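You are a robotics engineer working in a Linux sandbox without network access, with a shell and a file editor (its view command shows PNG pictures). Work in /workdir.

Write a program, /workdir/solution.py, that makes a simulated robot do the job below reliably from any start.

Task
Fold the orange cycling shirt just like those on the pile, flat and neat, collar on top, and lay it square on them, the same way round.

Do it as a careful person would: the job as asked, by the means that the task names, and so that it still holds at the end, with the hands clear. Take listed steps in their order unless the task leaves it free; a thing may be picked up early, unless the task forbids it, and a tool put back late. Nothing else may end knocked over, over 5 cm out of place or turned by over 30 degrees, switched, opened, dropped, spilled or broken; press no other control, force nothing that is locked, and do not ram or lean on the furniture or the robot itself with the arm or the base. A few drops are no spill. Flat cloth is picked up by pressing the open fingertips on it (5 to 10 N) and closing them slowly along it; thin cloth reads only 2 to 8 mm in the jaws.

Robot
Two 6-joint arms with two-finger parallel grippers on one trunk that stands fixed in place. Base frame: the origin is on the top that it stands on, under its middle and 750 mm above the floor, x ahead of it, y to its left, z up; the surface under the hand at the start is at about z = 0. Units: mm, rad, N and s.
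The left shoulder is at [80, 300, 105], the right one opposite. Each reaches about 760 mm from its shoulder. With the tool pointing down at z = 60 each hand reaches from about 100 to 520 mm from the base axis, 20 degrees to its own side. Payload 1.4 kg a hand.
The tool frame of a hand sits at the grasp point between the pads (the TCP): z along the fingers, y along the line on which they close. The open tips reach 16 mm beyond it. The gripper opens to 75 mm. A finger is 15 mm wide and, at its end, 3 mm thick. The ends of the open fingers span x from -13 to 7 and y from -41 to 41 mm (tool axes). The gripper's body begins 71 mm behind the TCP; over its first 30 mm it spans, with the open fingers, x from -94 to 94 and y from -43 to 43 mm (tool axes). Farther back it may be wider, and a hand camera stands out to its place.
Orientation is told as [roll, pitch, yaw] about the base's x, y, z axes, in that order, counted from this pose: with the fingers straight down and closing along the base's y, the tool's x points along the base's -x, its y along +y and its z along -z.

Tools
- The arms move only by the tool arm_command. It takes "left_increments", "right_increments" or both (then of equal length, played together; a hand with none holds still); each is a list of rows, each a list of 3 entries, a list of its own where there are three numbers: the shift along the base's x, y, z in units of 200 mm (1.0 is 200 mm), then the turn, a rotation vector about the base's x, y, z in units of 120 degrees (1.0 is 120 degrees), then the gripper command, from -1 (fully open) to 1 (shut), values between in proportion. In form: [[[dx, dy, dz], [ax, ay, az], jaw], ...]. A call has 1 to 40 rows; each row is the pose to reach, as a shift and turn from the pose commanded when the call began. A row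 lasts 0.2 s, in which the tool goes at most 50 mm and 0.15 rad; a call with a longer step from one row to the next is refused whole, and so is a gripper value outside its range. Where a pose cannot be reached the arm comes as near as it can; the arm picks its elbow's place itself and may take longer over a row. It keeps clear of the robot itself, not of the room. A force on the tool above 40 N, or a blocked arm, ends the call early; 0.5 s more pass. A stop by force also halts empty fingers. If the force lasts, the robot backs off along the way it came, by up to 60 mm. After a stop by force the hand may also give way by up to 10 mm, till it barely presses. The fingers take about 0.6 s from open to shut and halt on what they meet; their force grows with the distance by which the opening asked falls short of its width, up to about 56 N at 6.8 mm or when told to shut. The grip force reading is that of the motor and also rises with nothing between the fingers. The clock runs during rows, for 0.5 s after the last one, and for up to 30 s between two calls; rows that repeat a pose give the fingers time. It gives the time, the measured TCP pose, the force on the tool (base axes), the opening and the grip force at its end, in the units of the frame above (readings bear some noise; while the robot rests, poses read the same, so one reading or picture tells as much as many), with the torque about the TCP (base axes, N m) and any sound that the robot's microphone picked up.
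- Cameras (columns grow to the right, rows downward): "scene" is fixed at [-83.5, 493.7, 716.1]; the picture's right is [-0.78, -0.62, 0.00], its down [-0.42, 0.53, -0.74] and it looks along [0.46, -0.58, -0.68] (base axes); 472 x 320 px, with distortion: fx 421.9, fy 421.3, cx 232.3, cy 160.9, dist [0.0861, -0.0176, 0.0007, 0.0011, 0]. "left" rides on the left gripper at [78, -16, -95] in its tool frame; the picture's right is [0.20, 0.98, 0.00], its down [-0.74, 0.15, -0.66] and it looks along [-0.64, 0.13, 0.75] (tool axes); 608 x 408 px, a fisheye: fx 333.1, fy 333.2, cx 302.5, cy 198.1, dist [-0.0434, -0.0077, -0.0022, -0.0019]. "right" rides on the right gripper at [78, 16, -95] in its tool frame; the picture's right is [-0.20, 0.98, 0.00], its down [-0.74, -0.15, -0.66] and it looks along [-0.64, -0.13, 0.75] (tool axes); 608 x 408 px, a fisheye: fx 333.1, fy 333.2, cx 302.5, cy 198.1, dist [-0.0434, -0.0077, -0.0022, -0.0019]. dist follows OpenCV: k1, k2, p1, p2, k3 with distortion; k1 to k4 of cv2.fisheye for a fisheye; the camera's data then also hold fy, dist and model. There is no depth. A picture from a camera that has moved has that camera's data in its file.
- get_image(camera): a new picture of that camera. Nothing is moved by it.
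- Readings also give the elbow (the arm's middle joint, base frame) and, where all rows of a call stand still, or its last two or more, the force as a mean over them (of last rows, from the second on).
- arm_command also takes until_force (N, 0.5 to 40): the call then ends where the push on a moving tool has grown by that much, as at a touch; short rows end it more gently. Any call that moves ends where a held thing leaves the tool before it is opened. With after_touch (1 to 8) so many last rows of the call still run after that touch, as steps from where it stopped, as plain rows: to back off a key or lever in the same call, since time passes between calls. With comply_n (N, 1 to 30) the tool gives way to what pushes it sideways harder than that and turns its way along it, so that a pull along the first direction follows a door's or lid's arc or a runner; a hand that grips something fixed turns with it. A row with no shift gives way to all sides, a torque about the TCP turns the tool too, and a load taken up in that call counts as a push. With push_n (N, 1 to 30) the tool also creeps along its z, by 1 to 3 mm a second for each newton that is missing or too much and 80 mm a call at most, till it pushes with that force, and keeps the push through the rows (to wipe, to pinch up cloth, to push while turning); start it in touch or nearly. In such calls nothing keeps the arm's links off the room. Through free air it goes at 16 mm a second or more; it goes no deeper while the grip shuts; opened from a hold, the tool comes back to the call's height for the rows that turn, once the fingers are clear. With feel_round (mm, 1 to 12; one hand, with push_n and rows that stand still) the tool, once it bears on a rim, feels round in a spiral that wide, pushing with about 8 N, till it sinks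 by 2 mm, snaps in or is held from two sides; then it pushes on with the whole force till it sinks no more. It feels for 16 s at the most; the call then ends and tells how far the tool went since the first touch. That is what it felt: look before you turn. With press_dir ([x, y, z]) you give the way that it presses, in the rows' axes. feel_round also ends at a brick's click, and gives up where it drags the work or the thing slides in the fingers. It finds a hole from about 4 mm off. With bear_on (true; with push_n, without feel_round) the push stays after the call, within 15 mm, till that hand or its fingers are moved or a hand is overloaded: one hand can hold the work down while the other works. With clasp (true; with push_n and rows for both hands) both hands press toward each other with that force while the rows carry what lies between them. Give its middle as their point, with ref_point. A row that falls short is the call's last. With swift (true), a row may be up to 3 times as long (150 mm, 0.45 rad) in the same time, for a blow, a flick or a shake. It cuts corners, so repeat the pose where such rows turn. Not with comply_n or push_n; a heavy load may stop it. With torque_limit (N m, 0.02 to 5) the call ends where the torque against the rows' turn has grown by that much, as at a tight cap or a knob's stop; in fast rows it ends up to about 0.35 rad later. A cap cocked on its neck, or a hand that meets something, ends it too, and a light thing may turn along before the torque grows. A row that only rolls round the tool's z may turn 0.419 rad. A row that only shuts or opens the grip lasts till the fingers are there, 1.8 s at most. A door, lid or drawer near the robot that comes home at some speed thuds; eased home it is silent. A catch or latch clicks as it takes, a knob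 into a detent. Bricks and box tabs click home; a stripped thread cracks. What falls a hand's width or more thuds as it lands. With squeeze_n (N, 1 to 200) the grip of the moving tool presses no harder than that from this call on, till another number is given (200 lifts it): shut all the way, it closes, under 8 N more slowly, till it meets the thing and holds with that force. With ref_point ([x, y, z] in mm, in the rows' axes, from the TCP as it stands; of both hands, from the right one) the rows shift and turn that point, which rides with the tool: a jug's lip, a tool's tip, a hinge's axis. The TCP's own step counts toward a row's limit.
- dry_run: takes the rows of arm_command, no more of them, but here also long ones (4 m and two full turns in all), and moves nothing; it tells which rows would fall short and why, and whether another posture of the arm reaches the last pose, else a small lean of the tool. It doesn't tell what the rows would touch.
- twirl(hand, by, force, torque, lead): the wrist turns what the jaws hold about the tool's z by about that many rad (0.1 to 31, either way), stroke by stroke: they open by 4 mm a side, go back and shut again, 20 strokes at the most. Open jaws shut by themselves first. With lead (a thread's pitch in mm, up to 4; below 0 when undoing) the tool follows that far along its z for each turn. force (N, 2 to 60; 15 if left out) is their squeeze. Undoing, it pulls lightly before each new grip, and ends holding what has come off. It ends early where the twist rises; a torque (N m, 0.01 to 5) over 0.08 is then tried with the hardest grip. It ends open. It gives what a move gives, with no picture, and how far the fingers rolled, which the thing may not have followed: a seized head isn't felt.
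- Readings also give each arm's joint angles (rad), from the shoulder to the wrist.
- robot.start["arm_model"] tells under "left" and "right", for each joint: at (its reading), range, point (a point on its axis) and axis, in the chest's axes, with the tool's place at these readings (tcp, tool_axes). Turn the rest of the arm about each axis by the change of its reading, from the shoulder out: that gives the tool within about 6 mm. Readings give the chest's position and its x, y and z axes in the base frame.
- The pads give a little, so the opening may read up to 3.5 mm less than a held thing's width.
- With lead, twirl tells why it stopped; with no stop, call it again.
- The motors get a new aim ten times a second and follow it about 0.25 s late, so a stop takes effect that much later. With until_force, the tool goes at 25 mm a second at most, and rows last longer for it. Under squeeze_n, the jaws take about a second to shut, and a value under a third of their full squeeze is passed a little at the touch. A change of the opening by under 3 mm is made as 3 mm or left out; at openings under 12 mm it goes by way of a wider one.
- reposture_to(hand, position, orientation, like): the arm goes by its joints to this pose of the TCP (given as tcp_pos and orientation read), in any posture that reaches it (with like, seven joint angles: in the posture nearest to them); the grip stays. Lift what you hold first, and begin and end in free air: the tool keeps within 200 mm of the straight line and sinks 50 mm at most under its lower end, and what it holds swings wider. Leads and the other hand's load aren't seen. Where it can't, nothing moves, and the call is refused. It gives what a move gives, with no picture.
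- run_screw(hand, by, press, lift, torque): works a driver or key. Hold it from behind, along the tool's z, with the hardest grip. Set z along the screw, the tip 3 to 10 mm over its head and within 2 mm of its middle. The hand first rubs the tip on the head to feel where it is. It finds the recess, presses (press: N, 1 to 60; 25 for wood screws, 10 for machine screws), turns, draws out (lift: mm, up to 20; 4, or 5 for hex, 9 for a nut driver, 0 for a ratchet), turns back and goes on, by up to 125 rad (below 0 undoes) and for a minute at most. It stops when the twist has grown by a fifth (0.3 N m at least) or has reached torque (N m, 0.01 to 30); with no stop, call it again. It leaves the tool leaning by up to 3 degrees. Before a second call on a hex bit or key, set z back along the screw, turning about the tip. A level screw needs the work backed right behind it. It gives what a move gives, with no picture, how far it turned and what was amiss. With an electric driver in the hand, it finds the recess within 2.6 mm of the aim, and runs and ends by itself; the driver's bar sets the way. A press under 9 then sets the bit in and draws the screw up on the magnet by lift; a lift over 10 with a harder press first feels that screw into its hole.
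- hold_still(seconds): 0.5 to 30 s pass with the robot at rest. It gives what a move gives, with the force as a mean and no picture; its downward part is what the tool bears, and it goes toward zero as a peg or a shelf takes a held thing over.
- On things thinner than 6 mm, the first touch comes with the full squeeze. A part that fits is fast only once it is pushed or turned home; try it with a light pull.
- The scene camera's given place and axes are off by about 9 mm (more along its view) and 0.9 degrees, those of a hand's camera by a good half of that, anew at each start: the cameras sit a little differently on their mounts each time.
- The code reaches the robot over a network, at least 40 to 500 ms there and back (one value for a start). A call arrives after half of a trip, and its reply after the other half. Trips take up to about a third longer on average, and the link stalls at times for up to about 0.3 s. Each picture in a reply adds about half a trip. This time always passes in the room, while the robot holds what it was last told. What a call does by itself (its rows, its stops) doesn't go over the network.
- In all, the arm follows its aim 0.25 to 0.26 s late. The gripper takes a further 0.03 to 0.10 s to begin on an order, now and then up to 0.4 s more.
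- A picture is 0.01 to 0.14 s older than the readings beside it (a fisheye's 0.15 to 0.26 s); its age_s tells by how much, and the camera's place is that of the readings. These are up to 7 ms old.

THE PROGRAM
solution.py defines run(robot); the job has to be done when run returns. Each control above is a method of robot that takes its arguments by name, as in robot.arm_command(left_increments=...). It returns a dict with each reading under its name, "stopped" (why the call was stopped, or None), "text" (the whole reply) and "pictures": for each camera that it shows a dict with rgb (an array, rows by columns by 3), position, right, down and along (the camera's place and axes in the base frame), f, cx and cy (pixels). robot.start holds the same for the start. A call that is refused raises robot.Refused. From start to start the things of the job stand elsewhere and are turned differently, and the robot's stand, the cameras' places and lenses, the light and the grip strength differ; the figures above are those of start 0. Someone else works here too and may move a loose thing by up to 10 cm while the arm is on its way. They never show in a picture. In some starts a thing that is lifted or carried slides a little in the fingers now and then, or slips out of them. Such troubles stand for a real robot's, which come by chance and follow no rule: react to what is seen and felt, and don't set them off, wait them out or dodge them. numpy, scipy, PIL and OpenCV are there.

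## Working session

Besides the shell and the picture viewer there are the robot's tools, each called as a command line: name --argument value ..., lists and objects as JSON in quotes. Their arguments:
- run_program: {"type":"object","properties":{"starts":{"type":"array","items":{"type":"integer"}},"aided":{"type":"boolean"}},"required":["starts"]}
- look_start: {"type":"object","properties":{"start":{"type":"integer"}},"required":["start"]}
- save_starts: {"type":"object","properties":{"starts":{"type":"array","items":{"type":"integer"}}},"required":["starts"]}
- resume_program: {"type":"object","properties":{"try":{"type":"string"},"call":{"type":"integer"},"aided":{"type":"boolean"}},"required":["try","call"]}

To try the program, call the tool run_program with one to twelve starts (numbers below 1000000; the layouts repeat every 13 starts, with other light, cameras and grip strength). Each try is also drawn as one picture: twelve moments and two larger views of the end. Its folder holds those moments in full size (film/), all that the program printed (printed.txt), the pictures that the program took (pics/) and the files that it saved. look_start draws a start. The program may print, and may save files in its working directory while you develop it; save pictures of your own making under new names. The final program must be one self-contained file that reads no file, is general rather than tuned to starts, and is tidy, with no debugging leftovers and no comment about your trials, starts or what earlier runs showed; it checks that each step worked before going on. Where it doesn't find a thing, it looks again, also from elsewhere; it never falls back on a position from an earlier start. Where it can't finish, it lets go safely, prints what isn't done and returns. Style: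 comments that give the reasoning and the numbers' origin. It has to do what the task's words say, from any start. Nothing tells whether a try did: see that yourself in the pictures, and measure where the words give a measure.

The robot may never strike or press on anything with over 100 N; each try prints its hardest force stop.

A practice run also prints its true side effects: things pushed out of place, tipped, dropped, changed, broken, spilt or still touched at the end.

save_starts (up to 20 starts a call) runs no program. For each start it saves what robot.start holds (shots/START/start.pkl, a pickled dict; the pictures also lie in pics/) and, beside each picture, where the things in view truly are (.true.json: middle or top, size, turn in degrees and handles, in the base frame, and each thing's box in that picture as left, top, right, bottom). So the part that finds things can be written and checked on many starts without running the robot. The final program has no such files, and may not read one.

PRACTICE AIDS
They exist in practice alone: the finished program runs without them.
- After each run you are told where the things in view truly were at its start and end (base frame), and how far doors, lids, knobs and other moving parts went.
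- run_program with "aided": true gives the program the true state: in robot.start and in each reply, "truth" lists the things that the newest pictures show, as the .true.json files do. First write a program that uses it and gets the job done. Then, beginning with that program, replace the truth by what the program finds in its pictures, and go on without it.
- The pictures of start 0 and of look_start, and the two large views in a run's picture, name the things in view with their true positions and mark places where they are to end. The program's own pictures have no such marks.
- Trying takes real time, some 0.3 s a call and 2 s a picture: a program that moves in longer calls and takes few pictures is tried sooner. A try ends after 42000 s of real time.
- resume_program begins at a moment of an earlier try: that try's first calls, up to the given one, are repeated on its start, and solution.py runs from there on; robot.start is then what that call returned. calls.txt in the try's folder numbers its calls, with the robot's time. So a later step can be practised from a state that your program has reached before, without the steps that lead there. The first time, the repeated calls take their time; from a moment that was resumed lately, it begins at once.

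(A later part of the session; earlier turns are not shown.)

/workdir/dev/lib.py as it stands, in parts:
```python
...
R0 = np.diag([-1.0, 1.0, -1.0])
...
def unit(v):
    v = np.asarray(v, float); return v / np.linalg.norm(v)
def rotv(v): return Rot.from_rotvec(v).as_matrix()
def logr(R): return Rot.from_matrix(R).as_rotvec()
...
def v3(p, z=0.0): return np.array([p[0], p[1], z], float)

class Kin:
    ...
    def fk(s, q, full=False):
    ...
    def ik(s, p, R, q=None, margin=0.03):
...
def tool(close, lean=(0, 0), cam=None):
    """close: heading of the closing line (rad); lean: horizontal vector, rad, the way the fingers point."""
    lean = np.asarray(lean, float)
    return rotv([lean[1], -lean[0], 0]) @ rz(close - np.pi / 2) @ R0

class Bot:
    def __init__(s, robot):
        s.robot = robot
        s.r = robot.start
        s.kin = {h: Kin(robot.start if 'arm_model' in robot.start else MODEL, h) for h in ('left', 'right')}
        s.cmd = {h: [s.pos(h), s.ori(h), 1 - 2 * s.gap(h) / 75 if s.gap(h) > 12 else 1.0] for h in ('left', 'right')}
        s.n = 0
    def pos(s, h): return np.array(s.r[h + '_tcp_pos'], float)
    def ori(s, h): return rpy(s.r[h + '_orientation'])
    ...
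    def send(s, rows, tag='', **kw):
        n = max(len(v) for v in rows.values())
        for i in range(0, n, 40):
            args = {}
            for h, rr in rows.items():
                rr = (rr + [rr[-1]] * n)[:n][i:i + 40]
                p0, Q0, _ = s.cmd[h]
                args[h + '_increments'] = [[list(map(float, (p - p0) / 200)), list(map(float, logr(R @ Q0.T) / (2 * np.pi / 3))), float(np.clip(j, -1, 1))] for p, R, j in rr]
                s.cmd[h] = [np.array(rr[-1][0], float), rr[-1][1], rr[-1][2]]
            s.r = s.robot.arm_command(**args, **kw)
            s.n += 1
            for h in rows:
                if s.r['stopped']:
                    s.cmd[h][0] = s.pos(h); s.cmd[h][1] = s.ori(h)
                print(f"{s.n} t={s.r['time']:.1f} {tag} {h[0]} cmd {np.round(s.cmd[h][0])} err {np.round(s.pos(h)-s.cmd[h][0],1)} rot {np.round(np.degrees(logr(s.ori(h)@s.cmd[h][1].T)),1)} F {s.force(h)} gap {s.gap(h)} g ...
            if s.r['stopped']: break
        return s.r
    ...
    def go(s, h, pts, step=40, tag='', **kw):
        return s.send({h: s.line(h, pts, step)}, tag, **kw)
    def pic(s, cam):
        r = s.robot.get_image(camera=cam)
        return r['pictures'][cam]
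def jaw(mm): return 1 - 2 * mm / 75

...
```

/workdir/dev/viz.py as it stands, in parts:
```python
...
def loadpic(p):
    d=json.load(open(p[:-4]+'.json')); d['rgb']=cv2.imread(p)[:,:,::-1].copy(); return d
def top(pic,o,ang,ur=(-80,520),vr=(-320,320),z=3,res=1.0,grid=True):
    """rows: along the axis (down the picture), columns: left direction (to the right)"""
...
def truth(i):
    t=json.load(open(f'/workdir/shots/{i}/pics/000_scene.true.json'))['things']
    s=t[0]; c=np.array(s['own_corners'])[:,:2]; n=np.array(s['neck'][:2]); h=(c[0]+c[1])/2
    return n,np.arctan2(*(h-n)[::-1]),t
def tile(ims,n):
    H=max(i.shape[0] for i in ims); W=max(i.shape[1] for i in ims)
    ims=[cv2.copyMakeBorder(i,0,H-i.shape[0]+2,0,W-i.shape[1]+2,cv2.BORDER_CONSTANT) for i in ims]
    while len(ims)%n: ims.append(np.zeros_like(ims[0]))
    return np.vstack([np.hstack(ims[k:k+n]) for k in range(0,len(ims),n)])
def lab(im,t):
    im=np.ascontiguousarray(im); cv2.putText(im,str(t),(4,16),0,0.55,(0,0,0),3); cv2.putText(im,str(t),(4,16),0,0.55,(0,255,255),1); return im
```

```bash
cd /workdir && cat >> dev/lib.py <<'E'

def orient(kin, p, heading, level=False, q=None, most=60):
    """Least lean at which p is in reach, with the closing line along heading (level: both tips equally high)."""
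    rad = unit(p[:2] - kin.base)
    c = np.array([np.cos(heading), np.sin(heading)])
    d = rad
    if level:
        d = unit(rad - 0.9 * (rad @ c) * c)
    for deg in range(0, most + 1, 4):
        R = tool(heading, d * np.radians(deg))
        qq, e = kin.ik(p, R, q, margin=0.08)
        if e < 0.5 and qq[2] > 0.6: return R, qq
    return None, None

def best_heading(kin, p, heading):
    az = np.arctan2(*(p[:2] - kin.base)[::-1])
    return az + np.pi / 2 + (heading - az) % np.pi - np.pi / 2

def joint_move(b, h, q1, jw=None, tag='', swift=False):
    k = b.kin[h]
    q0, _ = k.ik(b.cmd[h][0], b.cmd[h][1], b.q(h), margin=0)
    lim = (135, 0.40) if swift else (46, 0.14)
    for n in range(1, 60):
        ps = [k.fk(q0 + (q1 - q0) * i / n) for i in range(n + 1)]
        if all(np.linalg.norm(a[0] - c[0]) < lim[0] and np.linalg.norm(logr(a[1] @ c[1].T)) < lim[1] for a, c in zip(ps, ps[1:])): break
    jw = b.cmd[h][2] if jw is None else jw
    return b.send({h: [(p, R, jw) for p, R in ps[1:]] + [(ps[-1][0], ps[-1][1], jw)]}, tag, **({'swift': True} if swift else {}))

def resync(b, h, dz=0):
    b.cmd[h][0] = b.pos(h) + [0, 0, dz]; b.cmd[h][1] = b.ori(h)

def look(b, h, target):
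    k = b.kin[h]
    az = np.arctan2(*(np.array(target[:2]) - k.base)[::-1]) * k.ax[0][2]
    joint_move(b, h, np.array([az - 0.42, 0.0, 0.9, 1.43, 1.25, 1.85]), 1.0, 'look', swift=True)
    return b.pic(h)

def pinch(b, h, p, heading, width=40, z=0, push=6, inner=None):
    k = b.kin[h]
    R, q = orient(k, v3(p, z + 50), heading, True)
    joint_move(b, h, q, jaw(width), 'over', swift=b.cmd[h][0][2] > 200)
    if b.cmd[h][0][2] > 200: resync(b, h)
    b.go(h, [(v3(p, z + 14), R)], step=15, tag='down')
    shift = 0 if inner is None else v3(inner) * width / 2
    b.go(h, [(None, None, None, 2), (b.cmd[h][0] + shift, None, 1, 6)], push_n=push, tag='pinch')
    b.go(h, [(b.cmd[h][0] + [0, 0, 22],)], step=12, tag='lift')
    resync(b, h, 3)

def carry(b, h, pts, step=25, tag='carry'):
    k = b.kin[h]
    q = b.q(h); way = []
    for p, hd in pts:
        R, q = orient(k, np.array(p, float), hd, q=q)
        way.append((p, R))
    return b.go(h, way, step=step, tag=tag)

def release(b, h, width=30):
    p, R, _ = b.cmd[h]
    b.go(h, [(None, None, jaw(width), 2), (p - R[:, 2] * 45,)], step=25, tag='release')

def reflect(p, a, c):
    p, a, c = (np.array(x, float) for x in (p, a, c))
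    d = unit(c - a); f = a + d * ((p - a) @ d)
    return 2 * f - p
def wrap(a): return (a + np.pi) % (2 * np.pi) - np.pi
E
cat > dev/e2.py <<'E'
def shirt_truth(r):
    s=[t for t in r['truth'] if 'orange' in t['name']][0]
    c=np.array(s['own_corners'])[:,:2]; n=np.array(s['neck'][:2]); hm=(c[0]+c[1])/2
    return n,np.arctan2(*(hm-n)[::-1]),c
def run(robot):
    b = Bot(robot); t0=time.time()
    for h in b.cmd: b.cmd[h]=[np.array([b.pos(h)[0]+2,b.pos(h)[1],125.]),tool(np.pi/2),-1]
    n,ang,c=shirt_truth(robot.start)
    a=np.array([np.cos(ang),np.sin(ang)]); l=np.array([-a[1],a[0]])
    side=-1; h='right'; k=b.kin[h]
    W=lambda p: n+p[0]*a+side*p[1]*l
    Hd=lambda d: np.arctan2(*(d[0]*a+side*d[1]*l)[::-1])
    def fold(g,nrm,A,C,apex=0.75,width=36,to=None):
        g=np.array(g,float); nrm=unit(nrm)
        t=reflect(g,A,C) if to is None else np.array(to,float)
        n2=-(reflect(g+nrm,A,C)-reflect(g,A,C))
        h0=best_heading(k,W(g),Hd(nrm)); h1=h0+wrap(Hd(n2)-Hd(nrm))
        pinch(b,h,W(g),h0,width)
        d=np.linalg.norm(t-g)/2
        pts=[]
        for f,zz in [(.2,.55),(.5,1),(.8,.6),(1,0)]:
            pts.append((v3(W(g+(t-g)*f),28+zz*max(apex*d-12,5)),h0+(h1-h0)*f))
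        carry(b,h,pts)
        release(b,h)
    key={(78,8):1,(94,34):2,(71,1):3,(94,2):4,(75,-7):5,(82,-34):6}[tuple(int(x) for x in n)]
    print('variant',key)
    cuff=(131,222); cn=(.478,.878); hem=(422,160)
    A,C=(0,96),(435,88)
    mid=W((220,60))
    if key==1:
        fold(hem,(0,1),(165,166),C); look(b,h,mid); fold(cuff,cn,A,C)
    if key==2:
        fold(cuff,cn,A,(435,166)); look(b,h,mid); fold(hem,(0,1),A,C)
    if key==3:
        fold(hem,(0,1),(60,166),C); look(b,h,mid); fold((165,205),cn,A,C)
    if key==4:
        fold((165,205),cn,A,(435,140)); look(b,h,mid); fold(hem,(0,1),A,C,apex=.5)
    if key==5:
        fold(hem,(0,1),A,C,apex=.5); look(b,h,mid); fold(cuff,cn,A,C,apex=.55)
    if key==6:
        fold(cuff,cn,A,C); look(b,h,mid); fold(hem,(0,1),A,C)
    look(b,h,mid)
    print('real',time.time()-t0)
E
cat > dev/fake.py <<'E'
"""A stand-in robot with no physics, to catch crashes and unreachable rows before a real try."""
import pickle,json,sys,copy,time
src=open('/workdir/solution.py').read(); G={}
exec(compile(src,'solution.py','exec'),G)
exec(open('/workdir/dev/lib.py').read())
class Fake:
    class Refused(Exception): pass
    def __init__(s,i):
        s.start=pickle.load(open(f'/workdir/shots/{i}/start.pkl','rb'))
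        s.start['truth']=json.load(open(f'/workdir/shots/{i}/pics/000_scene.true.json'))['things']
        s.r={k:v for k,v in s.start.items() if k!='arm_model'}
        s.k={h:Kin(s.start,h) for h in('left','right')}
        s.c={h:[np.array([s.r[h+'_tcp_pos'][0]+2,s.r[h+'_tcp_pos'][1],125.]),tool(np.pi/2)] for h in s.k}
        s.q={h:s.k[h].q0.copy() for h in s.k}
    def arm_command(s,left_increments=None,right_increments=None,swift=False,push_n=None,**kw):
        s.r=dict(s.r); n=0
        for h,rows in(('left',left_increments),('right',right_increments)):
            if not rows: continue
            assert len(rows)<=40; n=len(rows)
            p0,Q0=s.c[h]; pl,Ql=p0,Q0
            for d,a,j in rows:
                p=p0+200*np.array(d); Q=rotv(np.array(a)*2*np.pi/3)@Q0; m=3 if swift else 1
                assert np.linalg.norm(p-pl)<=50*m and np.linalg.norm(logr(Q@Ql.T))<=.15*m,'step'
                q,e=s.k[h].ik(p,Q,s.q[h],margin=0)
                if e>1: print('   !!! unreachable',h,np.round(p),round(e,1),np.round(q,2))
                if np.abs(q-s.q[h]).max()>.5*m: print('   !!! jump',h,np.round(q-s.q[h],2))
                s.q[h]=q; pl,Ql=p,Q
            s.c[h]=[p,Q]
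            s.r[h+'_tcp_pos']=list(p); s.r[h+'_orientation']=list(Rot.from_matrix(Q@R0).as_euler('xyz'))
            s.r[h+'_joint angles']=list(np.insert(s.q[h],2,0)); s.r[h+'_finger_gap']=max(2.5,(1-j)*37.5)
            s.r[h+'_wrist_force']=[0,0,6.0 if push_n else 0]
        s.r['time']+=.2*n+.8
        return s.r
    def get_image(s,camera):
        s.r['time']+=.4
        return {'pictures':s.start['pictures'],'truth':s.start['truth'],'stopped':None,'text':'taken'}
for i in map(int,sys.argv[1:]):
    print('=== start',i); t=time.process_time(); f=Fake(i); G['run'](f); print('sim time %.0f cpu %.1f'%(f.r['time'],time.process_time()-t))
E
cat dev/lib.py dev/e2.py > solution.py; python3 dev/fake.py 0 1 2 3 7 8 2>&1 | grep -v " cmd " 
```

```text
=== start 0
variant 1
   !!! unreachable right [456. -64.  70.] 2.6 [0.53 1.03 0.5  1.54 1.57 0.06]
real 0.10906338691711426
sim time 28 cpu 0.1
=== start 1
variant 2
real 0.28531885147094727
sim time 27 cpu 0.3
=== start 2
variant 3
real 0.13617801666259766
sim time 27 cpu 0.1
=== start 3
variant 4
real 0.25869035720825195
sim time 27 cpu 0.3
=== start 7
variant 5
real 0.1700284481048584
sim time 28 cpu 0.2
=== start 8
variant 6
real 0.24906563758850098
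sim time 28 cpu 0.3
```

```bash
cd /workdir && python3 - <<'E'
s=open('dev/lib.py').read()
s=s.replace("""    b.go(h, [(None, None, jaw(width), 2), (p - R[:, 2] * 45,)], step=25, tag='release')""","""    up = p - R[:, 2] * 45
    R2, _ = orient(b.kin[h], up, np.arctan2(R[1, 1], R[0, 1]), q=b.q(h))
    b.go(h, [(None, None, jaw(width), 2), (up, R2)], step=25, tag='release')""")
open('dev/lib.py','w').write(s)
E
cat dev/lib.py dev/e2.py > solution.py; python3 dev/fake.py 0 1 2 3 7 8 2>&1 | grep  '!!!'
```

```text
(no output)
```

run_program --starts '[0,1,2,3,7,8]' --aided true

```text
start 0: the program ran to its end; ended at 25 s after 16 calls; force stops 0; side effects: none; picture: runs/004_start0/film.png
truly, at the start (base frame, mm): orange cycling shirt middle [280.0, -11.0, 2.0], its own corners (two of the hem, then the upper outer ends) [[526.0, 133.0, 2.0], [495.0, -199.0, 2.0], [143.0, -252.0, 3.0], [189.0, 251.0, 3.0]], the middle of its top edge [78.0, 8.0, 2.0], 100% lying open; folded blue shirt middle [341.0, 448.0, 31.0], turned 63.0 degrees; folded yellow shirt middle [337.0, 455.0, 10.0], turned 60.0 degrees
truly, at the end (base frame, mm): orange cycling shirt middle [282.0, -12.0, 3.0], its own corners (two of the hem, then the upper outer ends) [[532.0, 122.0, 2.0], [465.0, -63.0, 17.0], [146.0, -252.0, 2.0], [197.0, 248.0, 2.0]], the middle of its top edge [81.0, 7.0, 2.0], 98% lying open; folded blue shirt middle [341.0, 448.0, 31.0], turned 63.0 degrees; folded yellow shirt middle [337.0, 455.0, 10.0], turned 60.0 degrees
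variant 1
1 t=1.6 over r cmd [ 483. -191.   50.] err [-2.3 -4.2  1. ] rot [0.4 1.6 0.1] F [-4.3 -0.6 -0.1] gap 36.0 g 0.0 
2 t=2.9 down r cmd [ 483. -191.   14.] err [-0.3 -1.3  3.9] rot [0.6 1.  0.2] F [-0.7 -1.6  4.8] gap 36.0 g 0.0 
3 t=5.6 pinch r cmd [ 483. -191.   14.] err [-0.3  4.1  3.6] rot [2.2 0.6 0. ] F [0.2 0.5 6.1] gap 2.2 g 56.1 
4 t=6.7 lift r cmd [ 483. -191.   36.] err [ -4.7   0.5 -10.5] rot [ 1.3  1.9 -0.1] F [-6.2 -1.1  0. ] gap 2.0 g 56.7 
5 t=9.1 carry r cmd [459. -62.  28.] err [ 0.1 -4.1  1.9] rot [-0.4 -0.2 -0.7] F [1.6 1.2 1.4] gap 2.0 g 55.9 
6 t=11.0 release r cmd [456. -64.  73.] err [  3.   -3.6 -12.1] rot [-0.9  0.1 -0.2] F [ 0.5 -0.9 -1. ] gap 30.0 g 0.1 
7 t=13.1 look r cmd [348. -94. 426.] err [ 5.5 -3.1  2.1] rot [-0.7 -0.2  0. ] F [-0.9  0.5 -0.9] gap 0.0 g 42.4 
8 t=15.4 over r cmd [ 187. -225.   50.] err [ 7.7 -4.3 -7.4] rot [-0.5 -0.2 -0.1] F [1.2 1.  1.4] gap 36.0 g 0.0 
9 t=16.2 down r cmd [ 187. -225.   14.] err [ 7.  -4.4 26. ] rot [-0.4 -0.3 -0.1] F [2.1 0.3 1.3] gap 36.0 g 0.0 
10 t=17.1 pinch r cmd [ 187. -225.   14.] err [ 7.  -4.5 25.9] rot [-0.5 -0.2 -0.1] F [ 1.5 -0.2  1. ] gap 36.0 g 0.1 
11 t=18.2 lift r cmd [ 187. -225.   36.] err [ 5.2 -5.2 20.8] rot [-0.7 -0.   0.1] F [ 0.4 -0.9 -2. ] gap 0.0 g 43.4 
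12 t=21.7 carry r cmd [207.  31.  28.] err [ 0.3 -5.7  4.1] rot [-0.1 -0.1  0.2] F [-1.6 -2.3  0.2] gap 0.0 g 43.0 
13 t=23.4 release r cmd [207.  31.  73.] err [ 1.6 -3.6 -4. ] rot [-1.   0.1 -0.2] F [ 1.6  2.1 -1.4] gap 30.0 g 0.0 
14 t=25.1 look r cmd [348. -94. 426.] err [0.4 2.5 1.6] rot [-0.4 -0.6 -0.1] F [-2.6 -0.9 -5.8] gap 0.0 g 43.0 
real 207.69279789924622

start 1: the program ran to its end; ended at 30 s after 16 calls; force stops 0; side effects: none; picture: runs/004_start1/film.png
truly, at the start (base frame, mm): orange cycling shirt middle [297.0, 34.0, 2.0], its own corners (two of the hem, then the upper outer ends) [[529.0, 200.0, 2.0], [528.0, -133.0, 2.0], [182.0, -218.0, 3.0], [183.0, 287.0, 3.0]], the middle of its top edge [94.0, 34.0, 2.0], 100% lying open; folded blue shirt middle [287.0, 499.0, 31.0], turned 101.0 degrees; folded yellow shirt middle [273.0, 498.0, 10.0], turned 99.0 degrees
truly, at the end (base frame, mm): orange cycling shirt middle [313.0, 45.0, 5.0], its own corners (two of the hem, then the upper outer ends) [[532.0, 201.0, 2.0], [530.0, -7.0, 21.0], [259.0, 27.0, 9.0], [183.0, 268.0, 2.0]], the middle of its top edge [109.0, 11.0, 2.0], 81% lying open; folded blue shirt middle [287.0, 499.0, 31.0], turned 101.0 degrees; folded yellow shirt middle [273.0, 498.0, 10.0], turned 99.0 degrees
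variant 2
1 t=1.9 over r cmd [ 225. -188.   50.] err [-1.  -0.2 -2.6] rot [-0.4  1.8 -0.2] F [ 1.8  0.8 -0.4] gap 36.1 g 0.0 
2 t=3.3 down r cmd [ 225. -188.   14.] err [0.1 2.1 3.2] rot [ 0.3  0.7 -0.1] F [ 0.9 -0.6  6.4] gap 35.8 g 0.1 
3 t=6.2 pinch r cmd [ 225. -188.   14.] err [-2.5  5.   3.5] rot [ 1.3  1.6 -0.5] F [1.  0.3 5.8] gap 2.8 g 57.2 
4 t=7.4 lift r cmd [ 225. -188.   36.] err [-3.5  1.7 -6.6] rot [ 0.6  1.9 -0.4] F [ 1.3  1.3 -0.8] gap 2.8 g 57.2 
5 t=11.1 carry r cmd [258.  16.  28.] err [ 0.4 -6.6  2. ] rot [-1.   0.6  0.8] F [-2.3 -3.5  0.7] gap 2.8 g 56.9 
6 t=13.0 release r cmd [258.  16.  73.] err [ 1.4 -5.3 -6.9] rot [-1.5  1.   0.4] F [ 0.3 -0.2 -1.7] gap 29.7 g 0.1 
7 t=14.6 look r cmd [338. -81. 427.] err [3.9 3.  0.4] rot [-0.8 -0.1  0.7] F [-0.9  0.  -3.3] gap 0.0 g 43.7 
8 t=17.1 over r cmd [ 516. -126.   50.] err [ -7.4   0.3 -11.4] rot [-1.4  1.8  0.4] F [-3.  -1.3 -2.9] gap 36.1 g 0.1 
9 t=18.6 down r cmd [ 516. -126.   14.] err [-0.   2.   9.5] rot [-0.5 -0.3  0.4] F [6.4 3.2 5.9] gap 36.1 g 0.1 
10 t=21.2 pinch r cmd [ 516. -126.   14.] err [1.  3.5 8.5] rot [ 0.1 -0.7  0.5] F [2.1 1.7 5.5] gap 2.0 g 57.2 
11 t=22.4 lift r cmd [ 516. -126.   36.] err [ 0.6  2.9 -6.1] rot [-0.3 -0.4  0.4] F [-8.  -2.8 -1.9] gap 2.0 g 56.6 
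12 t=25.3 carry r cmd [513.  17.  28.] err [  5.6 -10.4   4.4] rot [-0.9 -0.5 -1. ] F [6.5 2.5 5.2] gap 2.0 g 56.8 
13 t=27.2 release r cmd [498.   7.  69.] err [  0.4  -5.4 -15.8] rot [-1.2  1.1 -0.7] F [ 0.1 -0.8 -1.1] gap 30.0 g 0.0 
14 t=29.0 look r cmd [338. -81. 427.] err [ 1.8 -1.7  3.7] rot [ 0.4 -0.7  0.7] F [-0.8  0.2  2. ] gap 0.0 g 43.2 
real 392.6408631801605

start 2: the program ran to its end; ended at 34 s after 16 calls; force stops 0; side effects: none; picture: runs/004_start2/film.png
truly, at the start (base frame, mm): orange cycling shirt middle [274.0, -3.0, 2.0], its own corners (two of the hem, then the upper outer ends) [[509.0, 159.0, 2.0], [502.0, -174.0, 2.0], [154.0, -253.0, 3.0], [164.0, 252.0, 3.0]], the middle of its top edge [71.0, 1.0, 2.0], 100% lying open; folded blue shirt middle [323.0, 481.0, 31.0], turned 121.0 degrees; folded yellow shirt middle [310.0, 486.0, 10.0], turned 118.0 degrees
truly, at the end (base frame, mm): orange cycling shirt middle [283.0, 17.0, 5.0], its own corners (two of the hem, then the upper outer ends) [[516.0, 149.0, 2.0], [475.0, -33.0, 18.0], [236.0, -26.0, 30.0], [171.0, 246.0, 2.0]], the middle of its top edge [82.0, -6.0, 2.0], 81% lying open; folded blue shirt middle [323.0, 481.0, 31.0], turned 121.0 degrees; folded yellow shirt middle [310.0, 486.0, 10.0], turned 118.0 degrees
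variant 3
1 t=1.8 over r cmd [ 490. -167.   50.] err [-3.3  0.2 -0.6] rot [ 0.8  1.8 -0. ] F [-3.8 -2.  -1.2] gap 36.0 g 0.1 
2 t=3.4 down r cmd [ 490. -167.   14.] err [-0.4  1.1  4.9] rot [ 0.8  1.3 -0. ] F [ 0.4 -0.8  3.7] gap 36.0 g 0.2 
3 t=6.5 pinch r cmd [ 490. -167.   14.] err [-0.3  4.4  4.4] rot [ 2.   0.9 -0. ] F [-0.6 -0.4  4.6] gap 2.4 g 50.2 
4 t=7.9 lift r cmd [ 490. -167.   36.] err [-1.9  2.5 -5.8] rot [ 1.4  1.4 -0.1] F [-6.7 -1.7 -0.9] gap 2.4 g 49.9 
5 t=10.7 carry r cmd [465. -34.  28.] err [-0.4 -5.3 -2. ] rot [-0.7 -0.1 -0.9] F [-1.3 -1.   0.7] gap 2.0 g 49.9 
6 t=12.8 release r cmd [460. -37.  73.] err [  1.4  -2.9 -13. ] rot [-1.2  0.4 -0.4] F [2.7 1.7 0.3] gap 30.4 g 0.0 
7 t=15.0 look r cmd [343. -87. 427.] err [ 1.4 -0.1 -5.5] rot [-0.4  0.3  1. ] F [-0.4  0.1 -1.2] gap 0.0 g 37.7 
8 t=18.2 over r cmd [ 232. -207.   50.] err [  6.3  -1.4 -10.1] rot [-0.8 -0.2 -0.3] F [2.6 0.1 0.7] gap 36.0 g 0.1 
9 t=19.9 down r cmd [ 232. -207.   14.] err [ 4.7 -1.9  3.8] rot [-0.5 -0.8 -0.3] F [ 1.5  0.7 14.1] gap 36.0 g 0.0 
10 t=24.1 pinch r cmd [ 232. -207.   14.] err [ 3.1 -0.4  3.3] rot [-0.2 -0.4 -0.1] F [1.1 0.3 8. ] gap 1.2 g 50.1 
11 t=25.5 lift r cmd [ 232. -207.   36.] err [-2.  -3.7 -7.1] rot [-1.   0.8  0.1] F [ 0.1 -0.6 -1.9] gap 1.2 g 49.9 
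12 t=29.0 carry r cmd [232.  17.  28.] err [ 2.2 -2.9  1.4] rot [-1.  -0.2  0.7] F [-1.1 -3.3 -1.1] gap 1.2 g 50.0 
13 t=31.0 release r cmd [232.  17.  73.] err [ 3.3 -1.7 -6.3] rot [-1.7  0.2 -0.2] F [ 1.1  0.7 -1.7] gap 30.4 g 0.0 
14 t=33.1 look r cmd [343. -87. 427.] err [5.4 2.6 2.3] rot [-1.1  0.2 -0.2] F [1.2 0.7 3. ] gap 0.0 g 35.3 
real 439.3861219882965

start 3: the program ran to its end; ended at 35 s after 16 calls; force stops 0; side effects: none; picture: runs/004_start3/film.png
truly, at the start (base frame, mm): orange cycling shirt middle [297.0, 11.0, 2.0], its own corners (two of the hem, then the upper outer ends) [[521.0, 187.0, 2.0], [535.0, -146.0, 2.0], [193.0, -246.0, 3.0], [172.0, 258.0, 3.0]], the middle of its top edge [94.0, 2.0, 2.0], 100% lying open; folded blue shirt middle [295.0, 458.0, 31.0], turned 63.0 degrees; folded yellow shirt middle [292.0, 465.0, 10.0], turned 60.0 degrees
truly, at the end (base frame, mm): orange cycling shirt middle [306.0, 26.0, 6.0], its own corners (two of the hem, then the upper outer ends) [[528.0, 172.0, 2.0], [522.0, 8.0, 16.0], [207.0, 1.0, 8.0], [178.0, 243.0, 2.0]], the middle of its top edge [103.0, -14.0, 2.0], 77% lying open; folded blue shirt middle [295.0, 458.0, 31.0], turned 63.0 degrees; folded yellow shirt middle [292.0, 465.0, 10.0], turned 60.0 degrees
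variant 4
1 t=1.9 over r cmd [ 268. -196.   50.] err [-0.4 -2.3 -4.4] rot [-0.6  2.  -0.3] F [2.4 1.4 1.3] gap 36.0 g 0.0 
2 t=3.2 down r cmd [ 268. -196.   14.] err [-1.6 -1.2  3.1] rot [-0.2  1.1 -0.2] F [ 0.7 -0.3  7.5] gap 36.0 g 0.0 
3 t=6.6 pinch r cmd [ 268. -196.   14.] err [-3.1  1.3  3. ] rot [ 1.   1.8 -0.3] F [1.  0.7 8. ] gap 3.0 g 58.0 
4 t=7.7 lift r cmd [ 268. -196.   36.] err [ -5.8  -1.5 -10.2] rot [ 0.2  2.6 -0.3] F [ 0.1  1.1 -1.3] gap 3.0 g 58.1 
5 t=10.7 carry r cmd [278. -12.  28.] err [ 1.5 -3.8  6. ] rot [-1.4  0.2  1.1] F [-2.4 -3.2 -0.5] gap 2.7 g 58.2 
6 t=12.6 release r cmd [278. -12.  73.] err [ 2.2 -3.4 -1.2] rot [-2.   0.9  0.4] F [ 0.3  0.4 -2.2] gap 29.7 g 0.0 
7 t=14.2 look r cmd [348. -94. 427.] err [ 1.  -3.9  8. ] rot [-0.8 -0.7  0.4] F [0.1 0.1 0. ] gap 0.0 g 44.4 
8 t=16.5 over r cmd [ 522. -140.   50.] err [1.1 1.5 4.7] rot [-1.  -0.3 -0. ] F [0.4 0.5 0.5] gap 36.0 g 0.0 
9 t=17.9 down r cmd [ 522. -140.   14.] err [2.9 1.9 6.3] rot [-0.7 -0.8 -0.1] F [5.  2.2 3.1] gap 36.0 g 0.1 
10 t=21.8 pinch r cmd [ 522. -140.   14.] err [6.  4.3 4.9] rot [-0.  -1.6  0.4] F [1.8 1.3 8.9] gap 2.4 g 58.2 
11 t=23.0 lift r cmd [ 522. -140.   36.] err [  5.6   1.2 -12.5] rot [-0.7 -0.8  0.1] F [-9.  -3.7 -1.6] gap 2.4 g 58.0 
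12 t=25.5 carry r cmd [514.   3.  28.] err [ 1.6 -4.7 -2. ] rot [-0.6 -0.2 -0.4] F [-5.8 -4.5 -0.4] gap 2.4 g 57.7 
13 t=32.1 release r cmd [501.  -5.  70.] err [  1.7  -1.9 -12.7] rot [-1.   0.9 -0.5] F [4.1 2.1 0.3] gap 30.3 g 0.0 
14 t=34.0 look r cmd [348. -94. 427.] err [-3.7  0.3 -8.6] rot [ 0.2 -0.7  0.6] F [-0.8  0.8 -0.8] gap 0.0 g 41.7 
real 476.0295248031616

start 7: the program ran to its end; ended at 29 s after 16 calls; force stops 0; side effects: none; picture: runs/004_start7/film.png
truly, at the start (base frame, mm): orange cycling shirt middle [278.0, -9.0, 2.0], its own corners (two of the hem, then the upper outer ends) [[511.0, 155.0, 2.0], [508.0, -178.0, 2.0], [160.0, -260.0, 3.0], [167.0, 244.0, 3.0]], the middle of its top edge [75.0, -7.0, 2.0], 100% lying open; folded blue shirt middle [282.0, 479.0, 31.0], turned 66.0 degrees; folded yellow shirt middle [277.0, 485.0, 10.0], turned 64.0 degrees
truly, at the end (base frame, mm): orange cycling shirt middle [289.0, 0.0, 4.0], its own corners (two of the hem, then the upper outer ends) [[520.0, 143.0, 2.0], [511.0, -31.0, 20.0], [219.0, -229.0, 2.0], [177.0, 240.0, 2.0]], the middle of its top edge [83.0, -10.0, 2.0], 88% lying open; folded blue shirt middle [282.0, 479.0, 31.0], turned 66.0 degrees; folded yellow shirt middle [277.0, 485.0, 10.0], turned 64.0 degrees
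variant 5
1 t=1.7 over r cmd [ 495. -171.   50.] err [-2.2  0.1  1.2] rot [0.9 1.4 0.5] F [3.3 1.  0.9] gap 36.0 g 0.1 
2 t=2.9 down r cmd [ 495. -171.   14.] err [-1.7  1.1  3.5] rot [1.  1.3 0.4] F [-0.2 -0.3  5.2] gap 36.0 g 0.1 
3 t=10.1 pinch r cmd [ 495. -171.   14.] err [-0.8  3.7  3.5] rot [2.  0.9 0.1] F [3.5 1.  7.8] gap 5.5 g 6.2 
4 t=11.6 lift r cmd [ 495. -171.   36.] err [ -3.7   1.8 -11.5] rot [1.1 1.9 0.1] F [-3.3 -0.2 -0.5] gap 3.1 g 57.2 
5 t=13.9 carry r cmd [494. -28.  28.] err [-0.1 -6.7 -1. ] rot [-0.9  0.1 -0.3] F [-7.2 -5.5 -0.8] gap 3.1 g 56.8 
6 t=15.3 release r cmd [486. -33.  72.] err [  2.7  -3.3 -11.1] rot [-0.9  0.2 -0.5] F [-2.7 -1.8 -1.5] gap 29.6 g 0.0 
7 t=17.1 look r cmd [347. -94. 427.] err [ 2.8 -2.7 -5.1] rot [-0.4  0.3  0.5] F [-1.2  0.  -2. ] gap 0.0 g 43.1 
8 t=19.3 over r cmd [ 204. -230.   50.] err [ 2.3 -1.6 -4.6] rot [-0.5  0.1 -0.2] F [1.4 1.6 1.3] gap 36.0 g 0.1 
9 t=20.1 down r cmd [ 204. -230.   14.] err [ 1.8 -1.4 25.6] rot [-0.4 -0.2 -0.1] F [ 1.4 -0.8  0.1] gap 36.0 g 0.0 
10 t=20.9 pinch r cmd [ 204. -230.   14.] err [ 2.8 -0.8 24.9] rot [-0.2 -0.4 -0.1] F [-0.3 -0.5  1. ] gap 36.0 g 0.0 
11 t=21.9 lift r cmd [ 204. -230.   36.] err [-0.2 -2.4 20.8] rot [-0.5  0.1 -0.1] F [ 0.8 -0.6 -1.2] gap 0.0 g 43.6 
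12 t=25.3 carry r cmd [202.  26.  28.] err [ 1.8 -1.7  0.9] rot [-0.4  0.1  0.2] F [-2.  -4.2 -0.8] gap 0.0 g 43.3 
13 t=26.9 release r cmd [202.  26.  73.] err [ 1.6 -2.1 -6.2] rot [-1.   0.4 -0.2] F [-0.2 -1.7 -2.9] gap 30.0 g 0.1 
14 t=28.5 look r cmd [347. -94. 427.] err [2.1 0.3 4. ] rot [-0.4 -1.3 -0. ] F [1.1 0.5 2.6] gap 0.0 g 43.7 
real 303.10958075523376

start 8: the program ran to its end; ended at 27 s after 16 calls; force stops 0; side effects: none; picture: runs/004_start8/film.png
truly, at the start (base frame, mm): orange cycling shirt middle [284.0, -15.0, 2.0], its own corners (two of the hem, then the upper outer ends) [[499.0, 173.0, 2.0], [530.0, -159.0, 2.0], [193.0, -277.0, 3.0], [146.0, 226.0, 3.0]], the middle of its top edge [82.0, -34.0, 2.0], 100% lying open; folded blue shirt middle [338.0, 400.0, 31.0], turned 86.0 degrees; folded yellow shirt middle [328.0, 412.0, 10.0], turned 83.0 degrees
truly, at the end (base frame, mm): orange cycling shirt middle [280.0, 13.0, 4.0], its own corners (two of the hem, then the upper outer ends) [[492.0, 170.0, 2.0], [482.0, -134.0, 12.0], [176.0, 59.0, 15.0], [140.0, 212.0, 2.0]], the middle of its top edge [86.0, -49.0, 2.0], 78% lying open; folded blue shirt middle [338.0, 400.0, 31.0], turned 86.0 degrees; folded yellow shirt middle [328.0, 412.0, 10.0], turned 83.0 degrees
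variant 6
1 t=1.8 over r cmd [ 233. -243.   50.] err [-1.7 -0.5 -2.9] rot [-0.6  2.1 -0.8] F [ 1.2 -0.3  0.2] gap 36.0 g 0.0 
2 t=3.0 down r cmd [ 233. -243.   14.] err [-1.1  0.2  3.4] rot [-0.4  1.7 -0.6] F [ 0.8 -1.1  7.7] gap 36.0 g 0.1 
3 t=6.4 pinch r cmd [ 233. -243.   14.] err [-1.7  1.   3.1] rot [-0.3  1.6 -0.4] F [1.2 1.1 7.2] gap 3.0 g 58.3 
4 t=7.4 lift r cmd [ 233. -243.   36.] err [-4.1  0.1 -8.5] rot [-0.4  2.1 -0.4] F [-1.   0.  -0.8] gap 3.0 g 59.4 
5 t=10.8 carry r cmd [204.  12.  28.] err [ 0.6 -3.8  3. ] rot [-0.8  0.3  0.9] F [ 0.1 -1.8 -0.2] gap 3.0 g 59.0 
6 t=12.6 release r cmd [204.  12.  73.] err [ 2.1 -1.4 -5.2] rot [-1.3  0.6  0.4] F [-0.7 -0.2 -1.8] gap 30.0 g 0.0 
7 t=14.2 look r cmd [ 354. -104.  427.] err [2.9 1.1 1.6] rot [-0.9 -0.2  0.2] F [-2.1  0.2 -4.1] gap 0.0 g 45.2 
8 t=16.1 over r cmd [ 517. -153.   50.] err [-1.   4.6 -2.8] rot [-0.3  0.6  0.1] F [1.6 0.8 0.2] gap 36.0 g 0.1 
9 t=17.3 down r cmd [ 517. -153.   14.] err [-0.2  3.8  4.1] rot [-0.  -0.1  0.1] F [4.9 2.6 3.1] gap 36.0 g 0.2 
10 t=19.5 pinch r cmd [ 517. -153.   14.] err [1.3 5.4 3. ] rot [ 0.4 -0.8  0. ] F [0.1 1.  3. ] gap 0.0 g 42.7 
11 t=20.4 lift r cmd [ 517. -153.   36.] err [ 0.7  5.  -3.5] rot [ 0.3 -0.6  0. ] F [3.8 1.8 0.8] gap 0.0 g 43.1 
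12 t=22.8 carry r cmd [501. -11.  28.] err [-0.2 -7.4 -2. ] rot [-1.2  0.3  0.3] F [-0.8 -0.2 -0.3] gap 0.0 g 43.2 
13 t=24.6 release r cmd [491. -18.  71.] err [  2.7  -3.8 -10.2] rot [-1.1  0.5 -0.2] F [ 2.5  0.9 -0.8] gap 30.0 g 0.1 
14 t=26.4 look r cmd [ 354. -104.  427.] err [ 2.9 -5.9 -0.9] rot [ 0.  -0.9  0.8] F [-1.8  0.6 -0.6] gap 0.0 g 45.2 
real 275.84499192237854
```

```bash
cd /workdir; ls runs
```

```text
002_start1
003_start1
004_start0
004_start1
004_start2
004_start3
004_start7
004_start8
```

```bash
cd /workdir && cat > dev/show.py <<'E'
exec(open('/workdir/dev/viz.py').read())
# show.py RUN [res] [which pictures, python slice] [columns]
run=sys.argv[1]; res=float(sys.argv[2]) if len(sys.argv)>2 else 1.6
sl=eval('slice('+sys.argv[3]+')') if len(sys.argv)>3 else slice(None)
ims=[]
for d in sorted(glob.glob(f'/workdir/runs/{run}_*'),key=lambda s:int(s.split('start')[-1])):
    i=int(d.split('start')[-1]); n,a,t=truth(i%13)
    ps=[p for p in sorted(glob.glob(d+'/pics/*.png')) if not os.path.basename(p).startswith('000') and 'scene' not in p]
    for p in ps[sl]:
        ims.append(lab(top(loadpic(p),n,a,ur=(-60,490),vr=(-290,290),res=res,z=6),f'{i} {os.path.basename(p)[:5]}'))
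cv2.imwrite('/workdir/dev/m.png',tile(ims,int(sys.argv[4]) if len(sys.argv)>4 else 4))
E
python3 dev/show.py 004
```

```text
(no output)
```

View /workdir/dev/m.png

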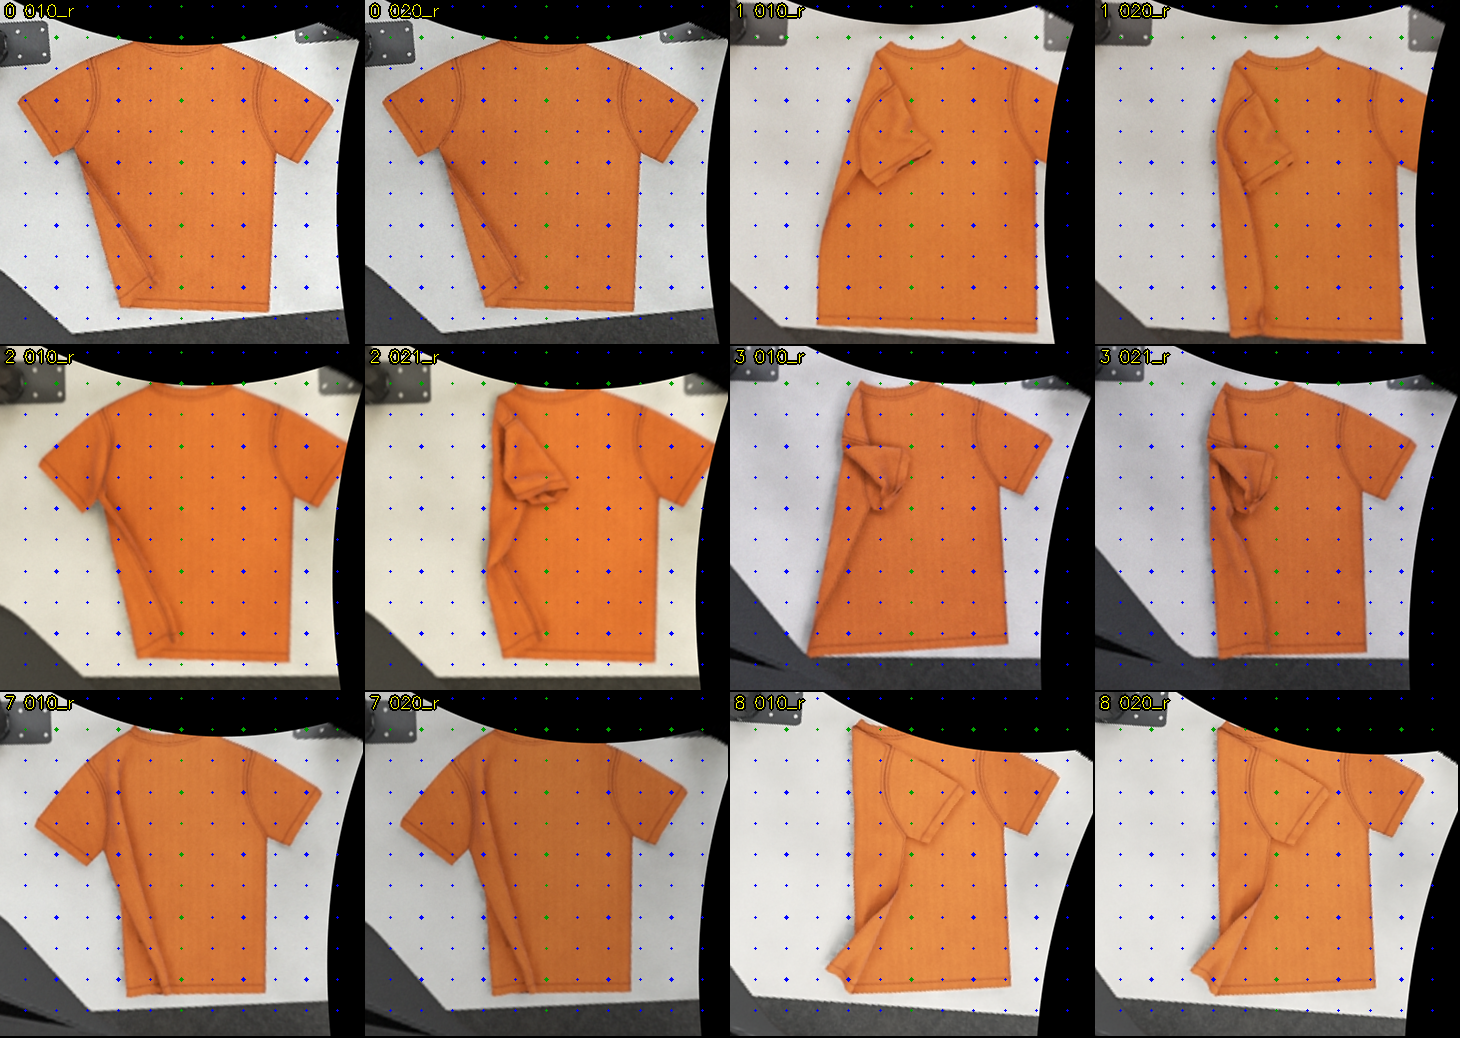

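```bash
cd /workdir && python3 - <<'E'
s=open('dev/lib.py').read()
s=s.replace("class Bot:","def log(*a):\n    with open('log.txt','a') as f: print(*a,file=f)\n\nclass Bot:").replace('                print(f"{s.n}','                log(f"{s.n}')
open('dev/lib.py','w').write(s)
E
cat > dev/e3.py <<'E'
def run(robot):
    b = Bot(robot); t0=time.time()
    for h in b.cmd: b.cmd[h]=[np.array([b.pos(h)[0]+2,b.pos(h)[1],125.]),tool(np.pi/2),-1]
    s=[t for t in robot.start['truth'] if 'orange' in t['name']][0]
    def dry(h,p,R):
        p0,Q0,_=b.cmd[h]
        r=robot.dry_run(**{h+'_increments':[[list(map(float,(np.array(p)-p0)/200)),list(map(float,logr(R@Q0.T)/(2*np.pi/3))),-0.2]]})
        return r
    if s['neck'][0]==78:
        r=dry('right',[187,-225,14],tool(np.radians(119))); print(r)
        for name,h,p,hd,ln in [('cuff','right',[187,-225,14],119,(-.15,-.09)),('cuff','right',[187,-225,14],119,(-.3,-.18)),('cuff','right',[187,-225,14],75,(0,0)),('cuff','right',[187,-225,14],165,(0,0)),
            ('neck','left',[90,0,30],0,(0,0)),('neck','left',[110,0,30],0,(0,0)),('neck','left',[130,0,30],0,(0,0)),('neck','left',[90,0,30],0,(-.3,0)),('neck','left',[90,0,30],45,(0,0)),('neck','left',[90,0,30],90,(0,0)),
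            ('neck','right',[90,0,30],180,(0,0)),('neck','left',[110,0,30],0,(.3,0))]:
            print(name,h,p,hd,ln,dry(h,p,tool(np.radians(hd),ln))['text'][:230])
    n=np.array(s['neck'][:2]); c=np.array(s['centre'][:2])
    pile=np.array([t for t in robot.start['truth'] if 'blue' in t['name']][0]['centre'][:2])
    out=[]
    def view(h,q,tag):
        joint_move(b,h,np.array(q),1.0,tag,swift=True)
        b.go(h,[(None,None,None,1)])
        p=b.pic(h); out.append((h,tag,b.q(h),b.pos(h),b.ori(h),p))
    for h in ('right','left'):
        k=b.kin[h]
        az=lambda t: np.arctan2(*(np.array(t[:2]) - k.base)[::-1]) * k.ax[0][2]
        view(h,[az(c)-0.42,0,0.9,1.43,1.25,1.85],'top')
        view(h,[az(c)-0.2,0,0.9,1.43,1.45,1.95],'top2')
        view(h,[az(c)+0.42,0,0.9,1.43,1.9,-1.85],'top3')
        if h=='left':
            view(h,[az(pile)-0.45,0.1,1.1,1.43,1.2,1.7],'pile')
            view(h,[az(pile)+0.45,0.1,1.1,1.43,1.95,-1.7],'pile2')
        elif pile[1]<250:
            view(h,[az(pile)-0.3,0.45,0.75,1.4,1.2,1.7],'pile')
        view(h,[az(c),0.0,1.5,1.43,1.57,0],'low')
        view(h,[az(c)+.2,0.3,1.45,1.4,1.57,0.5],'low2')
        view(h,[-.6,-0.2,1.5,1.3,1.57,0],'park')
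    pickle.dump((out,robot.start['truth'],robot.start['arm_model']),open('views.pkl','wb'))
    print('real',round(time.time()-t0))
E
cat dev/lib.py dev/e3.py > solution.py; python3 dev/fake.py 1 4 2>&1 | tail
```

```text
=== start 1
real 0
sim time 50 cpu 0.1
=== start 4
real 0
sim time 53 cpu 0.1
```

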